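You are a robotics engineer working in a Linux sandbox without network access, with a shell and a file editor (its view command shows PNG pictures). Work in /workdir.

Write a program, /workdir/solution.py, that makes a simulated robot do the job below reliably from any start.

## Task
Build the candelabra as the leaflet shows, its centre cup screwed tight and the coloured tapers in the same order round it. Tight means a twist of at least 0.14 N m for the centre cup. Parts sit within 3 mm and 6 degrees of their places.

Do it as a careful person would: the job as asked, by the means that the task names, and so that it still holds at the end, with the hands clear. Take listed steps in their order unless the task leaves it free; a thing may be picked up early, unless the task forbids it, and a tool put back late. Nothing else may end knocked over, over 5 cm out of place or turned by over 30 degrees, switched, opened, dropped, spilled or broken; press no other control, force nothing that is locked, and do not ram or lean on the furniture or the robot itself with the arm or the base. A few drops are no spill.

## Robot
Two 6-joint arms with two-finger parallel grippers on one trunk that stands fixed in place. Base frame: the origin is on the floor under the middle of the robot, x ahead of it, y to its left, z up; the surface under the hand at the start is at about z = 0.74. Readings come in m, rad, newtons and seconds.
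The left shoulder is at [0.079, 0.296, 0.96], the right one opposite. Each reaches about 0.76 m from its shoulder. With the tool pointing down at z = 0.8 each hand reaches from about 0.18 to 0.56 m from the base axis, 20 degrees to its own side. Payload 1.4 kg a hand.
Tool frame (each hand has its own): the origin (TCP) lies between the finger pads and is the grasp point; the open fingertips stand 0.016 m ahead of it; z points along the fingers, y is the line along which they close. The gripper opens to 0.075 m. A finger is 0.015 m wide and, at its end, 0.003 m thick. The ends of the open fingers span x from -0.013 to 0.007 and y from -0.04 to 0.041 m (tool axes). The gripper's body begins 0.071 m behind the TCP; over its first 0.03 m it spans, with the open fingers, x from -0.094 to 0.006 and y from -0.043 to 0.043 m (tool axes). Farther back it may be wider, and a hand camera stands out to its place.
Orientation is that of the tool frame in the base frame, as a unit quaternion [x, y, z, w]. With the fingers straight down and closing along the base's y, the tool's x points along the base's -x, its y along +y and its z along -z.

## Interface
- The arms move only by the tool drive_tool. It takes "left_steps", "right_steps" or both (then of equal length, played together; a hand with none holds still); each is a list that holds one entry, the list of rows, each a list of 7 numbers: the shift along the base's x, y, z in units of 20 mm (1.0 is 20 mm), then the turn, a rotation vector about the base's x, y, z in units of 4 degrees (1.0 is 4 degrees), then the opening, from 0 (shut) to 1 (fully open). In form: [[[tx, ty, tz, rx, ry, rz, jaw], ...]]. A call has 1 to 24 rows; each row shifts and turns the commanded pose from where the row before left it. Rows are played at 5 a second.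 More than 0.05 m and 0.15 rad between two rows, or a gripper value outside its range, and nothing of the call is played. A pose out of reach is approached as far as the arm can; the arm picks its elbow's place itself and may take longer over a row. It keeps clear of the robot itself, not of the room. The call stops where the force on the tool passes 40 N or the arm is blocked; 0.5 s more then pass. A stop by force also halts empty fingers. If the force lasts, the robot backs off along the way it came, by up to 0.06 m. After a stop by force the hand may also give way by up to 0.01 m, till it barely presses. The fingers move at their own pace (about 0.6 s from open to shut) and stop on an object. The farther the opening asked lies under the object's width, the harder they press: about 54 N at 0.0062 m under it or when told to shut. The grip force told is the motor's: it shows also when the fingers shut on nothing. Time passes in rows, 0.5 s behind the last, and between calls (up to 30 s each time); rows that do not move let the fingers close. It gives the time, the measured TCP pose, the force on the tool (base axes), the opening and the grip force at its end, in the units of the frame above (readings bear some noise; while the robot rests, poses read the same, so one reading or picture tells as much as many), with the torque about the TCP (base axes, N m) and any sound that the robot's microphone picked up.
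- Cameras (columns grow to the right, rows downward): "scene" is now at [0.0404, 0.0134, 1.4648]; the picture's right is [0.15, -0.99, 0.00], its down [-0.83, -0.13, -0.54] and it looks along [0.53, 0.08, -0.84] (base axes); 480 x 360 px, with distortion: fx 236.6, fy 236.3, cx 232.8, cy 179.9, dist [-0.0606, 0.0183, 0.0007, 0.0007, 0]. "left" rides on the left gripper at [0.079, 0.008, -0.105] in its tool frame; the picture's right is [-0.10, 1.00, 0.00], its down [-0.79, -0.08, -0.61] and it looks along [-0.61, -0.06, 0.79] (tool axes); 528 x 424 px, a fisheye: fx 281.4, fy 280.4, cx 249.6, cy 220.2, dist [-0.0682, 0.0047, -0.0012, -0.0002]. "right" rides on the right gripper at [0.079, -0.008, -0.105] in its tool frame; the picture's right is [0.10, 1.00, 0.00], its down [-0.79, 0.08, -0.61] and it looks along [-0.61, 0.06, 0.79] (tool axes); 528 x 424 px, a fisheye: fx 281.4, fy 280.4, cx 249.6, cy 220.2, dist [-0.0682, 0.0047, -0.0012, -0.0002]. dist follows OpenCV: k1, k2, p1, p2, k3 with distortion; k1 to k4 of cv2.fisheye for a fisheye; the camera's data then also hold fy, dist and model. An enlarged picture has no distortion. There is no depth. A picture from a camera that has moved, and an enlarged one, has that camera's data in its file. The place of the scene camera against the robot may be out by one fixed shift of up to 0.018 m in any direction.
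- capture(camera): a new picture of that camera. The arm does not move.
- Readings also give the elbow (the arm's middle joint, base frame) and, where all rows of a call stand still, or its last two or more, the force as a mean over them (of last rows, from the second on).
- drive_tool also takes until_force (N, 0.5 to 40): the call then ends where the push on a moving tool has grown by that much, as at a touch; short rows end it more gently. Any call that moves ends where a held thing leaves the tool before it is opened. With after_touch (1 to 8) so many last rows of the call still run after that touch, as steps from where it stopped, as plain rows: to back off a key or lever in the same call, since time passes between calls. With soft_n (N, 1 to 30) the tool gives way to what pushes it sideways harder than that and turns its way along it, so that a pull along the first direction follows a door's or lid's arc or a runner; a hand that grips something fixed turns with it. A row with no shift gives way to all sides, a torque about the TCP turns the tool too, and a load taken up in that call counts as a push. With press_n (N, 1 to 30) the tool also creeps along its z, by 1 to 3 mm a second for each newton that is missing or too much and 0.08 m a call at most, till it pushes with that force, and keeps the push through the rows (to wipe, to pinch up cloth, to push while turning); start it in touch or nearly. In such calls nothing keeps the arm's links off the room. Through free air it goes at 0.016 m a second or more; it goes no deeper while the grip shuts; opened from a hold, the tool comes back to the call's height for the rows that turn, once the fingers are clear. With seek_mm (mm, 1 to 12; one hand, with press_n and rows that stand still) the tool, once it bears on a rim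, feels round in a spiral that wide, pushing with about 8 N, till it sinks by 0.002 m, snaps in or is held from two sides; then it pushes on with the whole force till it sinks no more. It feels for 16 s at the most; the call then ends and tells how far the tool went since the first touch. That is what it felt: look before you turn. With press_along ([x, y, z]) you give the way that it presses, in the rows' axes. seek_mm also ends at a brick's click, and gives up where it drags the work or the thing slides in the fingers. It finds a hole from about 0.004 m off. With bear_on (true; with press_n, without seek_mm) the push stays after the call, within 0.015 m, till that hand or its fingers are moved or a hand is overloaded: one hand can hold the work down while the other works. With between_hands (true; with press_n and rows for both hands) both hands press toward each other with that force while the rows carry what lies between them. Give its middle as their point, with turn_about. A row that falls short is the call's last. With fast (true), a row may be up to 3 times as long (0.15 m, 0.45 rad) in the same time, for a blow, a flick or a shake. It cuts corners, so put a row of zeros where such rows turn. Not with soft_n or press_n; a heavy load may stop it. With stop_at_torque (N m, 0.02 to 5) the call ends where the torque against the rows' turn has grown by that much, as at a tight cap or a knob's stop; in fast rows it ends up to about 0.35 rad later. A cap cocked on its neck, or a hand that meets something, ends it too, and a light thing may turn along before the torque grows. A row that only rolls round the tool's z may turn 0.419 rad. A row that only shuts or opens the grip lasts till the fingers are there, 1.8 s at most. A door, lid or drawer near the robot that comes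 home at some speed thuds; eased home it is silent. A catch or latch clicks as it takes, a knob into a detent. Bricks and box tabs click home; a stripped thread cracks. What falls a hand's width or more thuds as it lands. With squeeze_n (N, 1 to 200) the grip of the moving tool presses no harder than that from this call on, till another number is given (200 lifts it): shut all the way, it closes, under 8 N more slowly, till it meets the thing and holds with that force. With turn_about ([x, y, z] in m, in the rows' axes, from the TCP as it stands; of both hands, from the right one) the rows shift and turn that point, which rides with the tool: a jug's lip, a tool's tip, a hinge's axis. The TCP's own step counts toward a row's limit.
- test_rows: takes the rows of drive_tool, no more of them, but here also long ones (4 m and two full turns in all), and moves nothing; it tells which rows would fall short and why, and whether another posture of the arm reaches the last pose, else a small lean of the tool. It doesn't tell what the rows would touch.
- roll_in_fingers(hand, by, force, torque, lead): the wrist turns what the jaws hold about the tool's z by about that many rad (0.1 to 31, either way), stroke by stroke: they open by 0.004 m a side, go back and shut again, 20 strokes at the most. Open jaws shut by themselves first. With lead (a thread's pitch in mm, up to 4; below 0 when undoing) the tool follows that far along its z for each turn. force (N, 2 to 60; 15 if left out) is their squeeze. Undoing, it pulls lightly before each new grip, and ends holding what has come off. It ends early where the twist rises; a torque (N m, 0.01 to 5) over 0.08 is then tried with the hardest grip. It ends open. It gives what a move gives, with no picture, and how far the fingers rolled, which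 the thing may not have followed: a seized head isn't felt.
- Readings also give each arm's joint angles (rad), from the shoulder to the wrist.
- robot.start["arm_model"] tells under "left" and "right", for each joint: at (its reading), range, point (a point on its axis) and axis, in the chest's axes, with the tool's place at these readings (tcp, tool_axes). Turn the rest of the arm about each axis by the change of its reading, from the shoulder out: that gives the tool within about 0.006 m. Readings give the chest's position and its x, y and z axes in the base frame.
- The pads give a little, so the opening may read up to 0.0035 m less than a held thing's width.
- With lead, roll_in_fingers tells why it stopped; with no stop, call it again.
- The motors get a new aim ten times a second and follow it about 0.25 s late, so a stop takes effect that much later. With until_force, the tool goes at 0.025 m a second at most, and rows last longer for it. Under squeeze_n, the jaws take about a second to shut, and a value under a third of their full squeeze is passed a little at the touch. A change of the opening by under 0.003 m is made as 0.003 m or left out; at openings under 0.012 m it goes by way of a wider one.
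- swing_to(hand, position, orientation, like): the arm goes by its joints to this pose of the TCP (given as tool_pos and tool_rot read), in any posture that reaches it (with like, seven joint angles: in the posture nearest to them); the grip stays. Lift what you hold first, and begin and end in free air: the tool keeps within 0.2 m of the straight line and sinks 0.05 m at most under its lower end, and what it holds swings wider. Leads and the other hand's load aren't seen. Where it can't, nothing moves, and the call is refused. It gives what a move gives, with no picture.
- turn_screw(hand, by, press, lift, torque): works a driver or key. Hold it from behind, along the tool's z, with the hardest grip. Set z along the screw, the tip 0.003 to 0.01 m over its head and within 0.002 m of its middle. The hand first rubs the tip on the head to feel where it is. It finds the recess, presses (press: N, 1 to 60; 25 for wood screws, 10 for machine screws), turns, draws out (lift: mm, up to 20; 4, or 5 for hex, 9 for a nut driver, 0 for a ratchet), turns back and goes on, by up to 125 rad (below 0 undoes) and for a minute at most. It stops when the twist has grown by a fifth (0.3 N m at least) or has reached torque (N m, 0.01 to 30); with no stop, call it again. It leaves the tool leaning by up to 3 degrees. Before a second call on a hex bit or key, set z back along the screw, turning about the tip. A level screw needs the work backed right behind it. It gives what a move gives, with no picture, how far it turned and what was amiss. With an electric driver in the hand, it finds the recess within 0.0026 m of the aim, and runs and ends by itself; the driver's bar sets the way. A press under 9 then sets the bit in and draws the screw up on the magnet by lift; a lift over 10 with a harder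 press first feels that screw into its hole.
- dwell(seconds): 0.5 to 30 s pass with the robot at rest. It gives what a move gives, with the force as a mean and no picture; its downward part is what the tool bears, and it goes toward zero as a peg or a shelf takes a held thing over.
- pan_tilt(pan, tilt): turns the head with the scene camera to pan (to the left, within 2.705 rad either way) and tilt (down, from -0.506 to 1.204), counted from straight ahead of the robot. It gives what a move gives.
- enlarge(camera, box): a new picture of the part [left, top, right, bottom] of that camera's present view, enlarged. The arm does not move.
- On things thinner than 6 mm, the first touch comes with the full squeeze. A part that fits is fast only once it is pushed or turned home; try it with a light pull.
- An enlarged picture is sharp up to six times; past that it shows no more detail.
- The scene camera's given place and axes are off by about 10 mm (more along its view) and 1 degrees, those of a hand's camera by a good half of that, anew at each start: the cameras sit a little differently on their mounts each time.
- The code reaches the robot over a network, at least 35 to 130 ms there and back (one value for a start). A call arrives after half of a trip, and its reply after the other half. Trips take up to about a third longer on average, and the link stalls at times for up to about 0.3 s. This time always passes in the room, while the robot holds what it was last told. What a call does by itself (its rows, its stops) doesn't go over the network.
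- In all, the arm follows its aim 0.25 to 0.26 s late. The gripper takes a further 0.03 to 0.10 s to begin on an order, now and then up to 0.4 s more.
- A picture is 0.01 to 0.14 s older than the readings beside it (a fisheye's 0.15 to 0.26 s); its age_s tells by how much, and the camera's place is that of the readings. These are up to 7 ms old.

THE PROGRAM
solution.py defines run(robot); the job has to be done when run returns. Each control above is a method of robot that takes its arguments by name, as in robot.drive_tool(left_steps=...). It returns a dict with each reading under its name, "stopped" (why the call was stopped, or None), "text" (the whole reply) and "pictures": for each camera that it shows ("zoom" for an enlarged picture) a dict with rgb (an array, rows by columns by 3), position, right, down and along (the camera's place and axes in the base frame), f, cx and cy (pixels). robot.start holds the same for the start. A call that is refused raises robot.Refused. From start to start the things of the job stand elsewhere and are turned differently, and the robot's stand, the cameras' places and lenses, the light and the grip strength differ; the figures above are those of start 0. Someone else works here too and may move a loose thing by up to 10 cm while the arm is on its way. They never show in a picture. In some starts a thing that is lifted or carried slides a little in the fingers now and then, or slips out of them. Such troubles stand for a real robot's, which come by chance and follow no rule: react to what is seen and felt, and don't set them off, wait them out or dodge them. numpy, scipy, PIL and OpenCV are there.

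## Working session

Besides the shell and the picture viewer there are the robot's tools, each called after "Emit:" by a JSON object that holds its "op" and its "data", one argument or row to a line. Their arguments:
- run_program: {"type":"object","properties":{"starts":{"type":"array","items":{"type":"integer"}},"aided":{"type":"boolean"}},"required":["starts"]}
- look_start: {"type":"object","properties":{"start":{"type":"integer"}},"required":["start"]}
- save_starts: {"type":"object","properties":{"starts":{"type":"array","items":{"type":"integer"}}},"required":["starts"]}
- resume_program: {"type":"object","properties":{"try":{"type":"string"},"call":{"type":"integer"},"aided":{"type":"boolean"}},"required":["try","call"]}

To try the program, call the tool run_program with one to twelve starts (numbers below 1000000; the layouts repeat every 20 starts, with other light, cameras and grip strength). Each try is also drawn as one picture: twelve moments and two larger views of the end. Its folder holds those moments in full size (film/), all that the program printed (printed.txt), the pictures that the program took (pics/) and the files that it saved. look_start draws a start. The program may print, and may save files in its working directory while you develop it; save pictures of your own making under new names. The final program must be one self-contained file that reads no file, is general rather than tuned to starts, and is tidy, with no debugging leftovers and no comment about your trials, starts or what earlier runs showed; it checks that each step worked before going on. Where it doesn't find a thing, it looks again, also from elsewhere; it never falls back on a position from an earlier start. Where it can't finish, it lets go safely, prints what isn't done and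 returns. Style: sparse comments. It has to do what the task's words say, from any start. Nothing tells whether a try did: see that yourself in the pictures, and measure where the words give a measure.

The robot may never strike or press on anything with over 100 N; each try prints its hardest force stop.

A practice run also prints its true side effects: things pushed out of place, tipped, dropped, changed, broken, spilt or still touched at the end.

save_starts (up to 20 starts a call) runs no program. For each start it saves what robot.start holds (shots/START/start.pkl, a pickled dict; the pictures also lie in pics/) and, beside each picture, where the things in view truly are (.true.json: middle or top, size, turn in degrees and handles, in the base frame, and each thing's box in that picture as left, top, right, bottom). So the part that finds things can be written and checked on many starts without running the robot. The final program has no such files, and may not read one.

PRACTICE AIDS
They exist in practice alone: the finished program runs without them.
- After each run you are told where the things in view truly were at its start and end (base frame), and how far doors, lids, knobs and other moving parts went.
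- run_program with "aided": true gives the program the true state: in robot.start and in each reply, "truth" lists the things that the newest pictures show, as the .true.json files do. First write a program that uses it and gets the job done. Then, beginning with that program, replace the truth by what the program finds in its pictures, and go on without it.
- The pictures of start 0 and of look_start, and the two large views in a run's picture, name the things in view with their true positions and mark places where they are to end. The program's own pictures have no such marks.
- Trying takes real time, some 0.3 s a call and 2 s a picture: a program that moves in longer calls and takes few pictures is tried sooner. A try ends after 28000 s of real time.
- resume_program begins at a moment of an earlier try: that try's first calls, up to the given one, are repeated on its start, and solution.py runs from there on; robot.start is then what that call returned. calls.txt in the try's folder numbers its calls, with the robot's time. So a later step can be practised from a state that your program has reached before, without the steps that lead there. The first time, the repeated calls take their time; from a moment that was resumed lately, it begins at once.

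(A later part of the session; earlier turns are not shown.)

View /workdir/tmp/a.png

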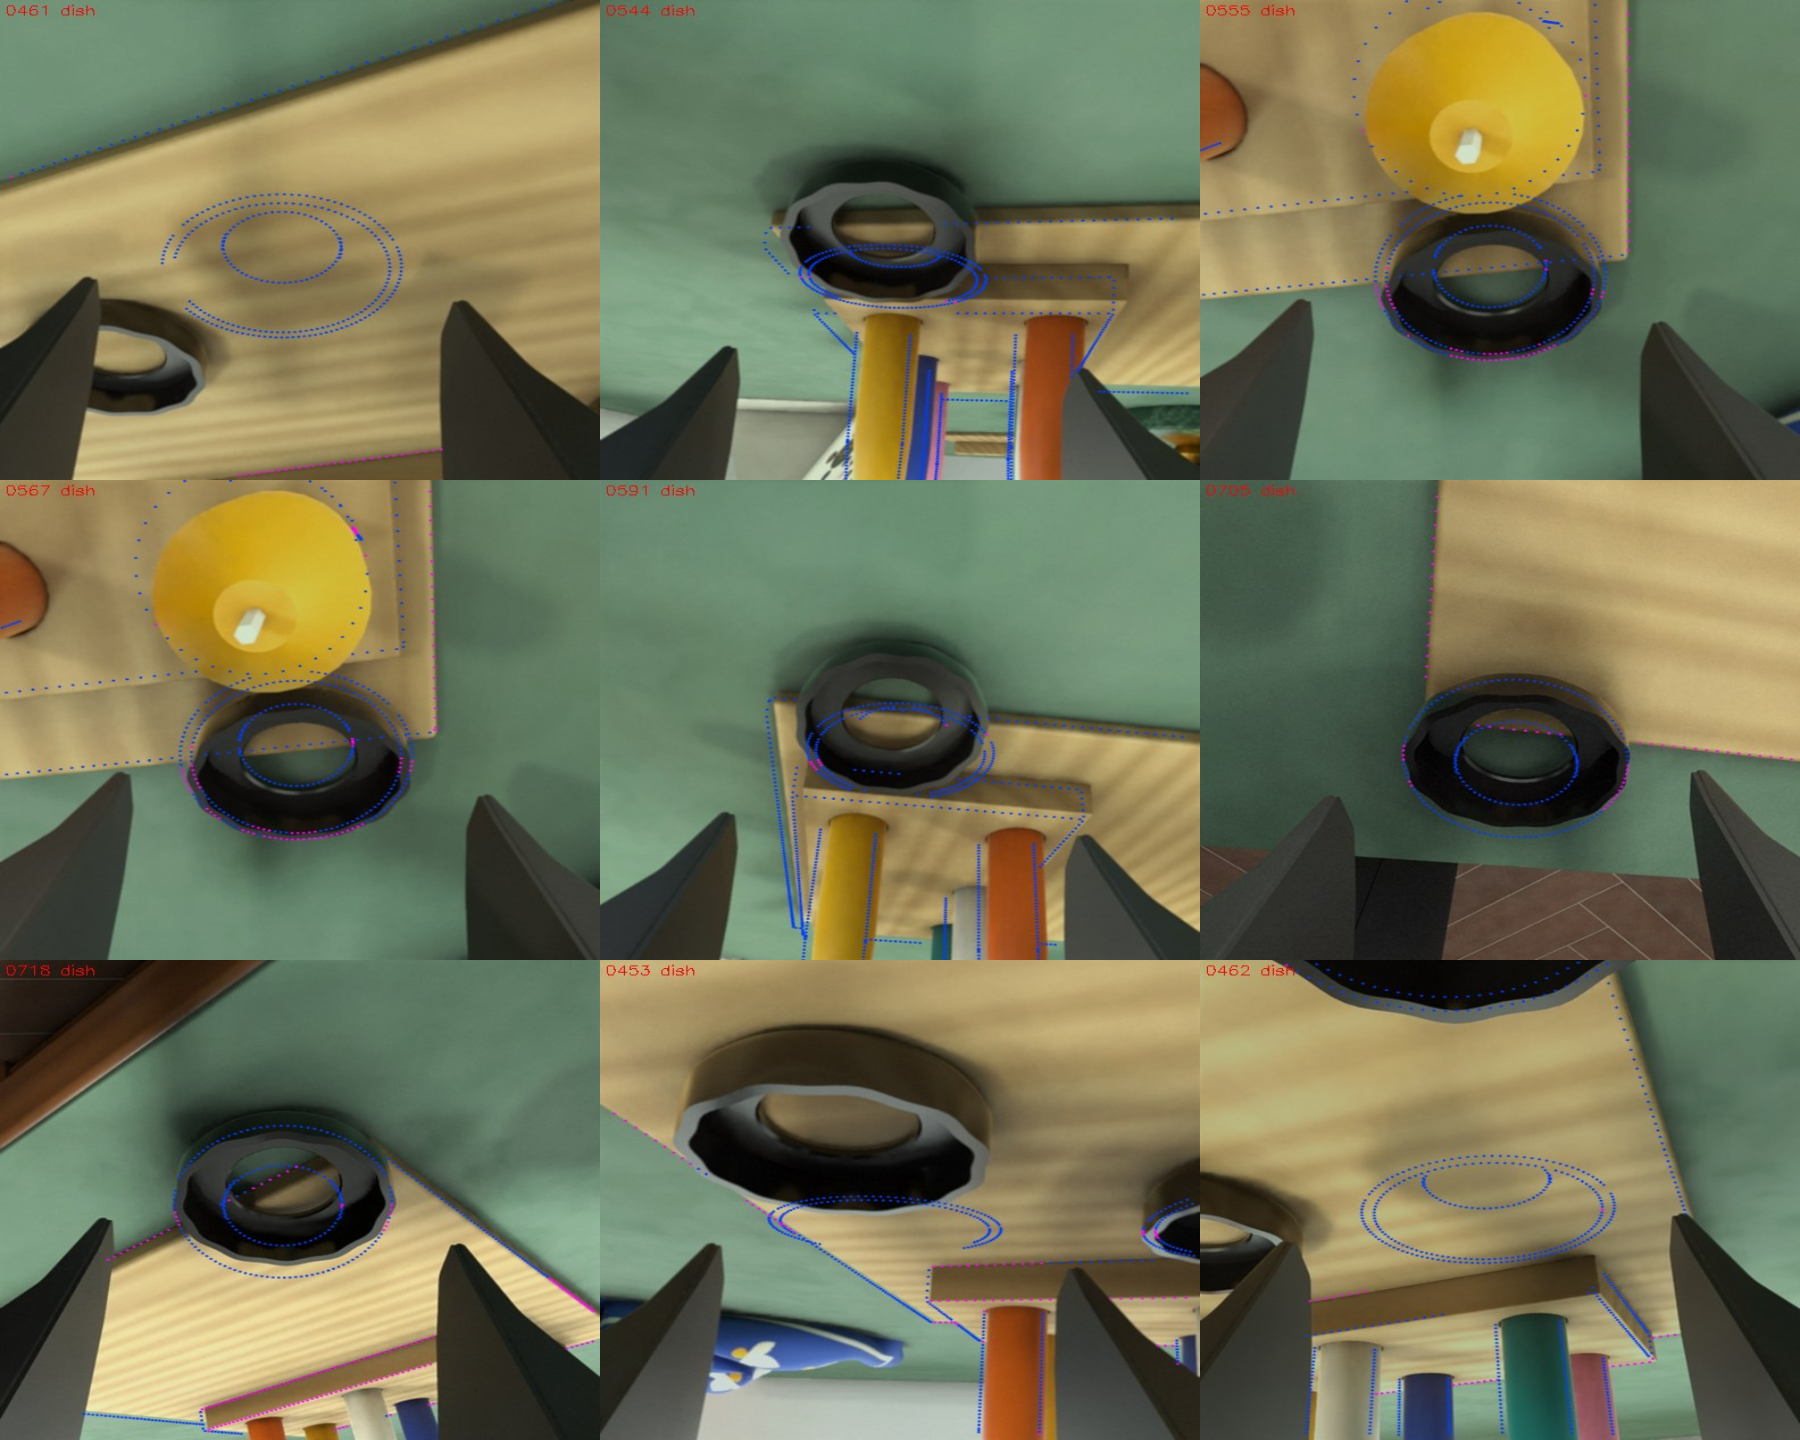

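```bash
cd /workdir && sed -n 95,332p src/30_fit.py; sed -n 80,110p dev/devlib.py
```

```text
        self.keep(np.arange(len(self.local)) % (len(self.local) // (3 * most) + 1) == 0)
        pixels, normals, seen_from = self.view()
        distance = np.linalg.norm(seen_from, axis=1)
        close = np.maximum(0.35 * MM * picture.f[0] / distance, 0.5)[:, None]
        probes = pixels + normals * np.array([-close, close, -close - 2.2, close + 2.2])
        rays = picture.rays(probes.reshape(-1, 2))
        bodies = [body] + [b for b in others if b is not body]
        depths = np.array([b.shape.depth(apply(inv(b.T), eye), rays @ b.T[:3, :3]) for b in bodies])
        depths = depths.reshape(len(bodies), 4, -1)
        first = depths.min(0)
        owner = np.where(np.isfinite(first), depths.argmin(0), -1)
        covered = (owner[2:] > 0) & (first[2:] < distance - 3 * MM)
        visible = (first[:2].max(0) > distance - 1.5 * MM) & ~covered.any(0)
        own = owner == 0
        border = (own[0] != own[1]) & (own[0] == own[2]) & (own[1] == own[3])
        alike = np.array([b.shape.tint is body.shape.tint for b in bodies] + [False])
        against_other = ~alike[np.where(own[2], owner[3], owner[2])]
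        self.side = np.where(border & against_other & (self.kind != FAINT), np.where(own[0], -1.0, 1.0), 0.0)
        step = np.abs(np.minimum(first[0], 9) - np.minimum(first[1], 9)) > 8 * MM
        inner = own[2] & own[3] & ((self.kind != OUTLINE) | step)
        self.keep(visible & (border | inner | (self.kind == FAINT)))
        self.keep(np.arange(len(self.local)) % (len(self.local) // most + 1) == 0)
        self.offsets = self.strengths = None

    def keep(self, which):
        self.local, self.tangent = self.local[which], self.tangent[which]
        self.kind, self.side = self.kind[which], self.side[which]

    def view(self):
        to_camera = inv(self.picture.T) @ self.body.T
        c = apply(to_camera, self.local)
        pixels = self.picture.to_pixels(c)
        along = unit(self.picture.to_pixels(c + 1e-4 * self.tangent @ to_camera[:3, :3].T) - pixels)
        return pixels, np.c_[along[:, 1], -along[:, 0]], c

    def response(self, reach):
        """How much each step across each edge looks like that edge."""
        pixels, normals, _ = self.view()
        steps = np.arange(-reach - 4, reach + 5)
        lines = pixels[:, None] + steps[:, None] * normals[:, None]
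        along = np.c_[-normals[:, 1], normals[:, 0]][:, None]
        strips = [sample(self.picture.smooth(), lines + k * along) for k in (-1.2, 1.2)]
        colour = (strips[0] + strips[1]) / 2
        return pixels, normals, self.likeness(colour, self.picture.holds(lines[:, 3:-3], 1))

    def likeness(self, colour, inside):
        change = np.linalg.norm(colour[:, 4:-2] - colour[:, 2:-4], axis=-1)
        strength = change / (change + 22)
        tint = self.body.shape.tint(colour)
        rise = (tint[:, 6:] + tint[:, 5:-1] - tint[:, 1:-5] - tint[:, :-6]) / 2
        even, least = (0.65, 0.45) if self.body.shape.matt else (0.35, 0.06)
        fitting = np.where(self.side[:, None] == 0, 0.6, np.clip(even + 2.2 * self.side[:, None] * rise, least, 1))
        light = colour.sum(-1)
        darkens = (light[:, 1:-5] - light[:, 5:-1]) / (light[:, 1:-5] + light[:, 5:-1] + 30)
        fitting = np.where(self.kind[:, None] == HOLE, np.clip(0.2 + 3.5 * darkens, 0.03, 1.2), fitting)
        return change, strength * fitting * inside

    def search(self, reach):
        """Keeps the three likeliest places of each edge."""
        self.pixels, self.normals, (change, score) = self.response(reach)
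        before, at, after = change[:, :-2], change[:, 1:-1], change[:, 2:]
        peaks = np.where((at >= before) & (at > after), score[:, 1:-1], 0)
        fine = np.clip((before - after) / (2 * np.minimum(before - 2 * at + after, -1e-6)), -0.5, 0.5)
        places = np.arange(-reach, reach + 1) + fine
        best = np.argsort(-peaks * np.exp(-0.5 * (places / reach) ** 2), axis=1)[:, :3]
        self.offsets = np.take_along_axis(places, best, 1)
        self.strengths = np.take_along_axis(peaks, best, 1)

    def votes(self, shifts):
        """How well the edges fit the picture under each shift, given in double pixels."""
        pixels, normals, _ = self.view()
        total = np.zeros(shifts.shape[:-1], np.float32)
        cues = [(self.body.shape.tint, self.side), (darkness, 1.0 * (self.kind == HOLE))]
        for tint, sign in cues + [(darkness, 0.7 * self.side), (darkness, -0.7 * self.side)] * self.body.shape.matt:
            used = np.flatnonzero(sign)[::len(sign) // 130 + 1]
            if len(used):
                field = slopes_of(self.picture, tint)
                at = np.rint((pixels[used] - 0.5) / 2).astype(int)[:, None, None] + shifts
                met = field[np.clip(at[..., 1], 0, len(field) - 1), np.clip(at[..., 0], 0, field.shape[1] - 1)]
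                way = (normals[used] * sign[used, None]).astype(np.float32)[:, None, None]
                total += (np.maximum((met * way).sum(-1), 0) ** 2).sum(0) * (len(sign) // 130 + 1)
        return total

    def linear(self, width):
        """Residuals in pixels, their weights, and how they follow a shift of each point."""
        pixels, _, c = self.view()
        gaps = self.offsets - ((pixels - self.pixels) * self.normals).sum(1, keepdims=True)
        odds = self.strengths ** 2 * np.exp(-0.5 * (gaps / width) ** 2)
        total = odds.sum(1) + 1e-12
        weight = total / (total + 0.06)
        nf = self.normals * self.picture.f
        slope = np.c_[nf, -(nf * c[:, :2]).sum(1) / c[:, 2]] / c[:, 2:]
        return (odds * gaps).sum(1) / total, weight, slope @ self.picture.T[:3, :3].T


class Fit:
    """Moves the tied bodies till their edges lie on those in the pictures."""

    def __init__(self, pictures, shown, ties, hiding=()):
        self.pictures, self.shown, self.ties = pictures, list(shown), ties
        self.others = self.shown + [b for b in hiding if b not in self.shown]
        self.free = list(dict.fromkeys(tie.body for tie in ties))
        self.slot = {b: slice(6 * i, 6 * i + 6) for i, b in enumerate(self.free)}
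        self.edges, self.covariance, self.strain = [], None, 0.0

    def trace(self, most=420):
        pairs = [(p, b) for p in self.pictures for b in self.shown if in_sight(p, b)]
        edges = [Edges(p, b, [o for o in self.others if in_sight(p, o)], most) for p, b in pairs]
        self.edges = [e for e in edges if len(e.local) > 3]

    def rows(self, picture, seen, points, slope):
        J = np.zeros((len(slope), 6 * len(self.free)))
        for body, sign in ((seen, 1), (picture.carrier, -1)):
            if body in self.slot:
                J[:, self.slot[body]] += sign * np.c_[slope, np.cross(points - body.p, slope)]
        return J

    def normal_equations(self, width, noise):
        size = 6 * len(self.free)
        H, g, self.strain = np.zeros((size, size)), np.zeros(size), 0.0
        for tie in self.ties:
            error, slopes = tie.linear()
            J = np.zeros((6, size))
            for body, slope in slopes.items():
                if body in self.slot:
                    J[:, self.slot[body]] = slope
            H += J.T @ tie.weight @ J
            g -= J.T @ tie.weight @ error
            self.strain += error @ tie.weight @ error
        for edges in self.edges:
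            gaps, weight, slope = edges.linear(width)
            J = self.rows(edges.picture, edges.body, edges.body.point(edges.local), slope)
            weight = weight / (1.3 * noise ** 2 + (0.25 * MM) ** 2 * (slope ** 2).sum(1))
            # A whole outline may show a little wider or narrower than it is.
            outward = weight * edges.side
            swell = J.T @ outward
            loose = outward @ edges.side + 1 / (0.04 + (0.08 * MM) ** 2 * (slope ** 2).sum(1).mean())
            H += J.T @ (J * weight[:, None]) - np.outer(swell, swell) / loose
            g += J.T @ (weight * gaps) - swell * (outward @ gaps) / loose
        return H, g

    def descend(self, width, noise):
        for _ in range(3):
            H, g = self.normal_equations(width, noise)
            step = np.linalg.solve(H, g)
            for body in self.free:
                body.T = nudged(body.T, step[self.slot[body]])
        self.covariance = np.linalg.inv(H)

    def refine(self, widths=(5, 3, 1.8, 1.1, 0.8), most=420):
        for i, width in enumerate(widths):
            if i % 2 == 0:
                self.trace(most)
            for edges in self.edges:
                edges.search(int(2.2 * width + 2))
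            self.descend(width, width)
        self.grade()
        return self

    def poses(self):
        return [b.T.copy() for b in self.free]

    def restore(self, poses):
        for body, T in zip(self.free, poses):
            body.T = T.copy()

    def merit(self):
        return self.match - 0.002 * self.strain

    def slack(self, picture, body, point):
        """How many pixels a point of a body may be off, going by the ties alone."""
        self.edges = []
        slope = picture.T[:3, :2].T * picture.f[0] / norm(point - picture.T[:3, 3])
        J = self.rows(picture, body, point, slope)
        return math.sqrt(np.diag(J @ np.linalg.solve(self.normal_equations(1, 1)[0], J.T)).max())

    def seek(self, picture, group, reach, tries=3):
        """Looks for a group of bodies up to reach pixels from where they are believed to be."""
        self.trace(260)
        wanted = [e for e in self.edges if e.picture is picture and e.body in group]
        if not wanted:
            return self
        steps = np.arange(-int(reach / 2), int(reach / 2) + 1)
        shifts = np.dstack(np.meshgrid(steps, steps))
        score = sum(e.votes(shifts) for e in wanted) * np.exp(-0.9 * (shifts ** 2).sum(-1) / reach ** 2)
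        peaks = peaks_of(score.astype(np.float32), tries, 7)
        moves = [2.0 * shifts[tuple(k)] for k in peaks if score[tuple(k)] >= 0.72 * score[tuple(peaks[0])]]
        start, results = self.poses(), []
        steady = [e for e in self.edges if e.body not in group and e.body.match > 0.55]
        for move in moves + [np.zeros(2)] * all(norm(move) > 5 for move in moves):
            self.restore(start)
            self.edges = wanted + steady
            for edges in self.edges:
                edges.pixels, edges.normals, _ = edges.view()
                edges.offsets = edges.normals @ move[:, None] * (edges in wanted)
                edges.strengths = np.full(edges.offsets.shape, 1.0)
            self.descend(reach, 8)
            self.refine((5, 3, 1.6), 200)
            results.append((self.merit(), self.poses()))
        self.restore(max(results, key=lambda r: r[0])[1])
        return self

    def evidence(self, body):
        """Unlike the share of found edges, this does not grow when a part of the body is taken to be hidden."""
        self.refine((1.5, 1), 2000)
        return self.found[body] - 0.3 * self.sought[body]

    def ransack(self, body, poses, reach, tries=5):
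        """Tries a body in many poses, seeks it from those whose outline promises most, and returns the best evidence."""
        picture, promises, results = self.pictures[0], [], []
        steps = np.arange(-int(reach / 2), int(reach / 2) + 1)
        for body.T in poses:
            self.trace(130)
            votes = [e.votes(np.dstack(np.meshgrid(steps, steps))).max() / (len(e.local) + 20) for e in self.edges]
            promises.append(sum(votes))
        for i in np.argsort(promises)[-tries:]:
            body.T = poses[i]
            results.append((self.seek(picture, [body], reach, 1).evidence(body) - self.strain, body.match, body.T))
        evidence, body.match, body.T = max(results, key=lambda result: result[0])
        return evidence

    def grade(self):
        """Gives each body the share of its edges that were found in place."""
        self.found, self.sought = dict.fromkeys(self.shown, 0.0), dict.fromkeys(self.shown, 0)
        for edges in self.edges:
            self.found[edges.body] += edges.linear(1.0)[1].sum()
            self.sought[edges.body] += len(edges.local)
        for body in self.shown:
            body.match = self.found[body] / (self.sought[body] + 5)
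        self.match = sum(self.found.values()) / (sum(self.sought.values()) + 5)


def in_sight(picture, body):
    c = apply(inv(picture.T), body.middle())
    if c[2] < 0.02:
        return c[2] > -body.shape.radius and norm(c) < 2 * body.shape.radius
    size = 1.3 * picture.f[0] * body.shape.radius * norm(c) / c[2] ** 2
    return bool(picture.holds(picture.to_pixels(c), -size))
    h.error,h.doubt,h.view.mount,h.body.T=rec['error'].copy(),rec['doubt'].copy(),rec['mount'],rec['T0'].copy()
    if h.held: h.held.T=h.T@h.held.seat
    rgb=np.clip(cv2.imread(D['zooms'][call])[...,::-1]*rec['gain'],0,255).astype(np.uint8)
    h.picture=lambda *a,**k: Picture({**rec['cam'],'rgb':rgb},h.body,h.view.mount)
    if rec.get('above'):
        A=rec['above']; room.head.T=A['head'].copy(); rgb2=np.clip(cv2.imread(D['zooms'][call+1])[...,::-1]*rec['gain2'],0,255).astype(np.uint8)
        room.picture=lambda *a: Picture({'rgb':rgb2,'f':A['f'][0],'cx':A['centre'][0],'cy':A['centre'][1]},room.head,A['mount'])
    elif len(rec['args'][0])>1: rec['args']=(rec['args'][0][:1],{})
    w=Worker(h,room,Planner(room,[h])); w.grip=h.held and KINDS[h.held.name]
    return w,B[rec['target']],rec
def redo(r,call):
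    w,t,rec=rebuild(r,call)
    try: w.look(t,*rec['args'][0],**rec['args'][1])
    except Failed as e: print('LOST',e)
    return _LAST[0],w
def mosaic_of(r,i=0):
    D=run_data(r); s=D['surveys'][i]
    class R: start=D['start']
    link=Link(R); room=Room(link); room.head.T=s['head'].copy()
    rgb=cv2.imread(rundir(r)+'/m%04d.png'%s['call'])[...,::-1].copy(); rgb[grown(opened((rgb==(112,145,119)).all(-1),3),3)]=(90,60,120)
    return link,room,Picture({'rgb':rgb,'f':s['f'][0],'cx':s['centre'][0],'cy':s['centre'][1]},room.head,s['mount']),s
```

```bash
cd /workdir && wc -l src/* && diff -rq src tmp/src_024; ls tries 2>/dev/null | tail -20; ls
```

```text
   189 src/10_geom.py
   179 src/20_shape.py
   332 src/30_fit.py
   134 src/40_parts.py
   308 src/50_hand.py
   109 src/60_room.py
   312 src/70_survey.py
   236 src/80_plan.py
   386 src/85_work.py
   270 src/90_job.py
  2455 total
dev
pics
runs
shots
solution.py
src
start0
tmp
```

```bash
cd /workdir && cat src/90_job*
```

```text
# ---------------------------------------------------------------- the job

class Job:
    GAZES = (0.1, 0.95), (0.3, 0.88), (-0.1, 1.02)
    EASY, PATIENCE = 0.35, 14

    def __init__(self, robot):
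        self.link = Link(robot)
        self.room = Room(self.link)
        self.planner = Planner(self.room, [Hand(self.link, side) for side in HANDS])
        self.workers = [Worker(hand, self.room, self.planner) for hand in self.planner.hands]
        self.foot = Body("foot", FOOT, pose(None, TABLE * UP))
        base = Place("foot")
        base.part = self.foot
        self.arms = [Place("arm", base, socket_pose(k)) for k in range(5)]
        self.centre = Place("centre cup", base, raised(CUP_SEAT))
        self.dishes = [Place("dish", arm, raised(ARM_CUP_TOP - CUP_WALL, ARM_LENGTH)) for arm in self.arms]
        self.dishes.append(Place("dish", self.centre, raised(CENTRE_CUP_TOP - CUP_WALL)))
        self.white = Place("white", self.centre, raised(CENTRE_CUP_TOP - CUP_DEPTH))
        self.tapers = [Place(None, arm, raised(ARM_CUP_TOP - CUP_DEPTH, ARM_LENGTH)) for arm in self.arms]
        self.stages = [self.arms, [self.centre], self.dishes, [self.white], self.tapers]
        self.places = [place for stage in self.stages for place in stage]
        self.tight, self.fresh, self.slides = False, False, 0

    def members(self):
        return [place.part for place in self.places if place.part]

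    def read_leaflet(self, card):
        for along, up in ((0.06, 0.05), (0.06, 0.08), (0.03, 0.04), (0.1, 0.06), (0.01, 0.07)):
            order = read_order(self.room.picture(card.point([(0.015, along, up)])))
            if order:
                # The sockets count counter-clockwise.
                for place, name in zip(self.tapers, order[::-1]):
                    place.name = name
                return
        raise Failed("the leaflet can't be read")

    def survey(self, gaze):
        """Finds everything anew with the scene camera."""
        room = self.room
        for worker in self.workers:
            worker.recover()
            worker.park()
        room.turn_head(*gaze)
        held = [worker.hand.held for worker in self.workers if worker.hand.held]
        survey = Survey(room, room.mosaic())
        survey.boards()
        card = survey.leaflet()
        if not self.tapers[0].name:
            self.read_leaflet(card)
        survey.candelabra(self.foot, self.members())
        for place in self.places:
            place.part = place.part if place.part in survey.found else None
        self.tight &= bool(self.centre.part)
        for body in held:
            survey.add(body)
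        survey.racked_arms()
        survey.stood_tapers()
        survey.hunt("arm", "centre cup")
        for name in ("dish", *WAX):
            survey.hunt(name)
        room.parts, room.fixtures = survey.found, [card] + survey.clutter()
        self.fresh = True

    def search(self, name):
        """Looks over the table with the hands' cameras for a part that the scene camera does not show."""
        for x, y in ((0.55, 0.1), (0.55, -0.2), (0.3, -0.2), (0.3, 0.1), (0.3, 0.4), (0.55, 0.4)):
            worker, point = self.workers[y < 0], np.array([x, y, TABLE])
            T = self.planner.lookout(worker.hand, point)
            if T is not None:
                self.use(worker).travel(T)
                if worker.scan(name, point):
                    return True
        return False

    def slides_clear(self, goal):
        """Whether the foot, with its arms, can slide and turn to a pose."""
        room, foot, riders = self.room, self.foot, self.room.assembly(self.foot)
        rim = np.array([(*(0.075 * heading(a))[:2], z) for a in np.arange(0, 6.3, 0.15) for z in (0.006, 0.02)])
        way = [nudged(foot.T, between(foot.T, goal) * share) for share in np.linspace(0.15, 1, 20)]
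        groups = [rim] + [apply(body.seat, KINDS[body.name].skin) for body in riders if body.on is foot]
        things, ground = room.gaps(way, groups, self.planner.obstacles(*riders))
        return room.inside(goal[:3, 3]) > 0.1 and things.min() > 0.012 and ground.min() > 0.003

    def foot_spot(self):
        """Where both hands reach all round the foot, and how much better that is than where it stands."""
        foot, riders = self.foot, self.room.assembly(self.foot)
        others = np.array([b.middle()[:2] for b in self.room.parts if b not in riders] + [(9, 9)])

        def cost(spot):
            crowding = max(0, 0.19 - np.linalg.norm(others - spot, axis=1).min())
            return spot[0] + 0.7 * abs(spot[1] - 0.06) + 25 * crowding ** 2 + crowding

        for spot in sorted(itertools.product(np.arange(0.3, 0.5, 0.01), np.arange(-0.04, 0.17, 0.01)), key=cost):
            if cost(spot) < cost(foot.p[:2]) and self.slides_clear(pose(foot.T[:3, :3], (*spot, TABLE))):
                return np.array([*spot, TABLE]), cost(foot.p[:2]) - cost(spot)
        return foot.p, 0

    def place_scores(self, loose, empty):
        return np.max([self.planner.moves(hand, loose, empty)[0] for hand in self.planner.hands], (0, 1))

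    def move_foot(self, loose, empty):
        """Slides and turns the foot if it stands badly or an empty socket is hard to reach; tells whether it did."""
        planner, foot, start = self.planner, self.foot, self.foot.T
        spot, gain = self.foot_spot()
        now, astray = self.place_scores(loose, empty), gain > (0.05 if self.members() else 0.025) * (1 + 2 * self.slides)
        if now.min() > self.EASY and not astray:
            return False
        takes = np.array([planner.to_take(worker.hand, foot) * FOOT_KIND.merit for worker in self.workers])
        options = [(0 if astray else np.minimum(now, 0.55).sum() + 0.1 * (1 + self.slides), None)]
        for turn in range(-144, 145, 18) if self.members() else range(-24, 37, 12):
            goal = pose(rot(turn * DEG * UP) @ start[:3, :3], spot)
            if not self.slides_clear(goal):
                continue
            way = np.array([nudged(start, between(start, goal) * share) for share in (0.25, 0.5, 0.75)])
            self.room.move(foot, goal)
            grips = np.sqrt(takes * [planner.to_put(hand, foot, goal, FOOT_KIND.holds)
                                     * (hand.solve(way[:, None, None] @ FOOT_KIND.holds)[1].min(0) > 0.08) for hand in planner.hands])
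            if grips.max() > 0.15:
                value = np.minimum(self.place_scores(loose, empty), 0.55).sum() - 0.15 * (1 - grips.max()) - 3e-4 * abs(turn)
                best = np.unravel_index(grips.argmax(), grips.shape)
                options.append((value + astray, (self.workers[best[0]], FOOT_KIND.holds[best[1:]], goal)))
            self.room.move(foot, start)
        choice = max(options, key=lambda option: option[0])[1]
        self.slides = self.slides + 1 if choice else 0
        if choice:
            self.use(choice[0]).slide_foot(foot, *choice[1:])
        return bool(choice)

    def turn_order(self, loose):
        """The order of the tapers may begin at any arm: picks the beginning that suits the hands best."""
        names = [place.name for place in self.tapers]
        orders = [names[k:] + names[:k] for k in range(5)]
        scores = [self.place_scores(loose, [Place(name, p.base, p.seat) for name, p in zip(order, self.tapers)]) for order in orders]
        for place, name in zip(self.tapers, orders[np.log(np.array(scores) + 0.01).sum(1).argmax()]):
            place.name = name

    def use(self, worker):
        for other in self.workers:
            if other is not worker:
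                other.park()
        return worker

    def loose_for(self, empty):
        """The parts for some places; one that sits crooked on the candelabra comes first."""
        loose = [b for b in self.room.parts if b.name in [place.name for place in empty] and b not in self.members()]
        if loose:
            return [b for b in loose if root_of(b) is self.foot] or loose
        if self.fresh and self.search(empty[0].name):
            return self.loose_for(empty)
        raise Failed(f"no {empty[0].name} was found")

    def next_move(self, loose, empty):
        """Picks a worker, a part, its hold and its place: awkward parts and far places first."""
        options = [self.planner.moves(worker.hand, loose, empty) for worker in self.workers]
        scores = np.array([scores * (0.8 if worker.parked() else 1) for worker, (scores, _) in zip(self.workers, options)])
        moves = []
        best = scores.max(0)
        for i, j in [*zip(*linear_sum_assignment(-np.log(best + 1e-3))), np.unravel_index(best.argmax(), best.shape)]:
            k = scores[:, i, j].argmax()
            worker, score = self.workers[k], scores[k, i, j]
            urge = 1 + (tilt_of(loose[i].T) > 20 * DEG) + norm((empty[j].T[:3, 3] - worker.hand.chain.base)[:2])
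            urge += 10 * max(0, 0.2 - norm((loose[i].middle() - self.foot.p)[:2]))
            if score > 0.04:
                moves.append((urge * (score > 0.8 * self.EASY) + 0.01 * score, worker, loose[i], options[k][1][i, j], empty[j]))
        return max(moves, key=lambda move: move[0])[1:] if moves else None

    def shift_loose(self, loose, empty):
        """Lays an awkward part down where it can be taken well."""
        options = []
        for worker, part in itertools.product(self.workers, loose):
            for kind in [KINDS[part.name]] + MAKESHIFTS.get(part.shape, []):
                merits = self.planner.to_take(worker.hand, part, kind).ravel()
                best = np.argsort(-merits)[:min(12, np.count_nonzero(merits))]
                if len(best):
                    holds = kind.holds.reshape(-1, 4, 4)[best]
                    options.append((*self.planner.new_rest(worker.hand, part, kind, holds, merits[best], empty), worker, part, kind))
        score, hold, T, worker, part, kind = max(options, key=lambda option: option[0], default=[0] * 6)
        if not score:
            raise Failed(f"no hand can take the {loose[0].name}")
        self.use(worker).take(part, hold, kind)
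        worker.lift()
        worker.lay_down(T)

    def put_aside(self, worker, empty):
        hand = worker.hand
        T = self.planner.new_rest(hand, hand.held, worker.grip, inv(hand.held.seat)[None], 1, empty)[2]
        if T is None:
            raise Failed(f"there is no room to lay the {hand.held.name} down")
        self.use(worker).lay_down(T)

    def fill(self, empty):
        """Works toward filling one of the empty places; tells whether things have to be found anew after that."""
        worker = next((w for w in self.workers if w.hand.held), None)
        if worker:
            place = worker.place_for(empty)
            if not place:
                self.put_aside(worker, [place for place in empty if place.name == worker.hand.held.name])
                return True
        else:
            loose = self.loose_for(empty)
            if empty[0] in self.arms and self.move_foot(loose, empty):
                return False
            if empty == self.tapers:
                self.turn_order(loose)
            move = self.next_move(loose, empty)
            if not move:
                self.shift_loose(loose, empty)
                return True
            worker, part, hold, place = move
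            self.use(worker).take(part, hold)
            worker.lift()
            worker.look(part)
        self.use(worker).mount(place)
        return False

    def tighten(self):
        worker = max(self.workers, key=lambda w: self.planner.stroke(w.hand, self.centre.part)[0] * (0.7 if w.parked() else 1))
        self.use(worker).screw(self.centre)
        self.tight = True

    def step(self):
        """Does the next thing that the leaflet asks for; tells whether things have to be found anew after that."""
        for stage in self.stages:
            if stage is self.dishes and not self.tight:
                self.tighten()
                return False
            empty = [place for place in stage if not place.part]
            if empty:
                return self.fill(empty)
        return True

    def undone(self):
        return [f"{place.name or 'taper'} not in place" for place in self.places if not place.part] + ["centre cup not tight"] * (not self.tight)

    def run(self):
        """Goes on for as long as it gets further; each trouble is followed by a new look at everything."""
        uncalibrated, stale, least, idle = list(self.workers), True, len(self.undone()), 0
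        while idle < self.PATIENCE:
            try:
                while uncalibrated:
                    uncalibrated[-1].calibrate()
                    uncalibrated.pop()
                if stale:
                    self.survey(self.GAZES[idle // 3 % len(self.GAZES)])
                    if not self.undone():
                        print("The candelabra is built.")
                        return
                stale = self.step()
            except (Failed, np.linalg.LinAlgError, cv2.error) as trouble:
                print(f"Trouble: {trouble}.")
                stale = True
            left, self.fresh = len(self.undone()), False
            least, idle = min(least, left), 0 if left < least else idle + 1
        self.give_up()

    def give_up(self):
        for worker in self.workers:
            try:
                worker.recover()
                if worker.hand.held:
                    self.put_aside(worker, [])
                worker.park()
            except Failed as trouble:
                print(f"Trouble: {trouble}.")
        print("Not done:", ", ".join(self.undone()) or "the last check")


def run(robot):
    Job(robot).run()
```

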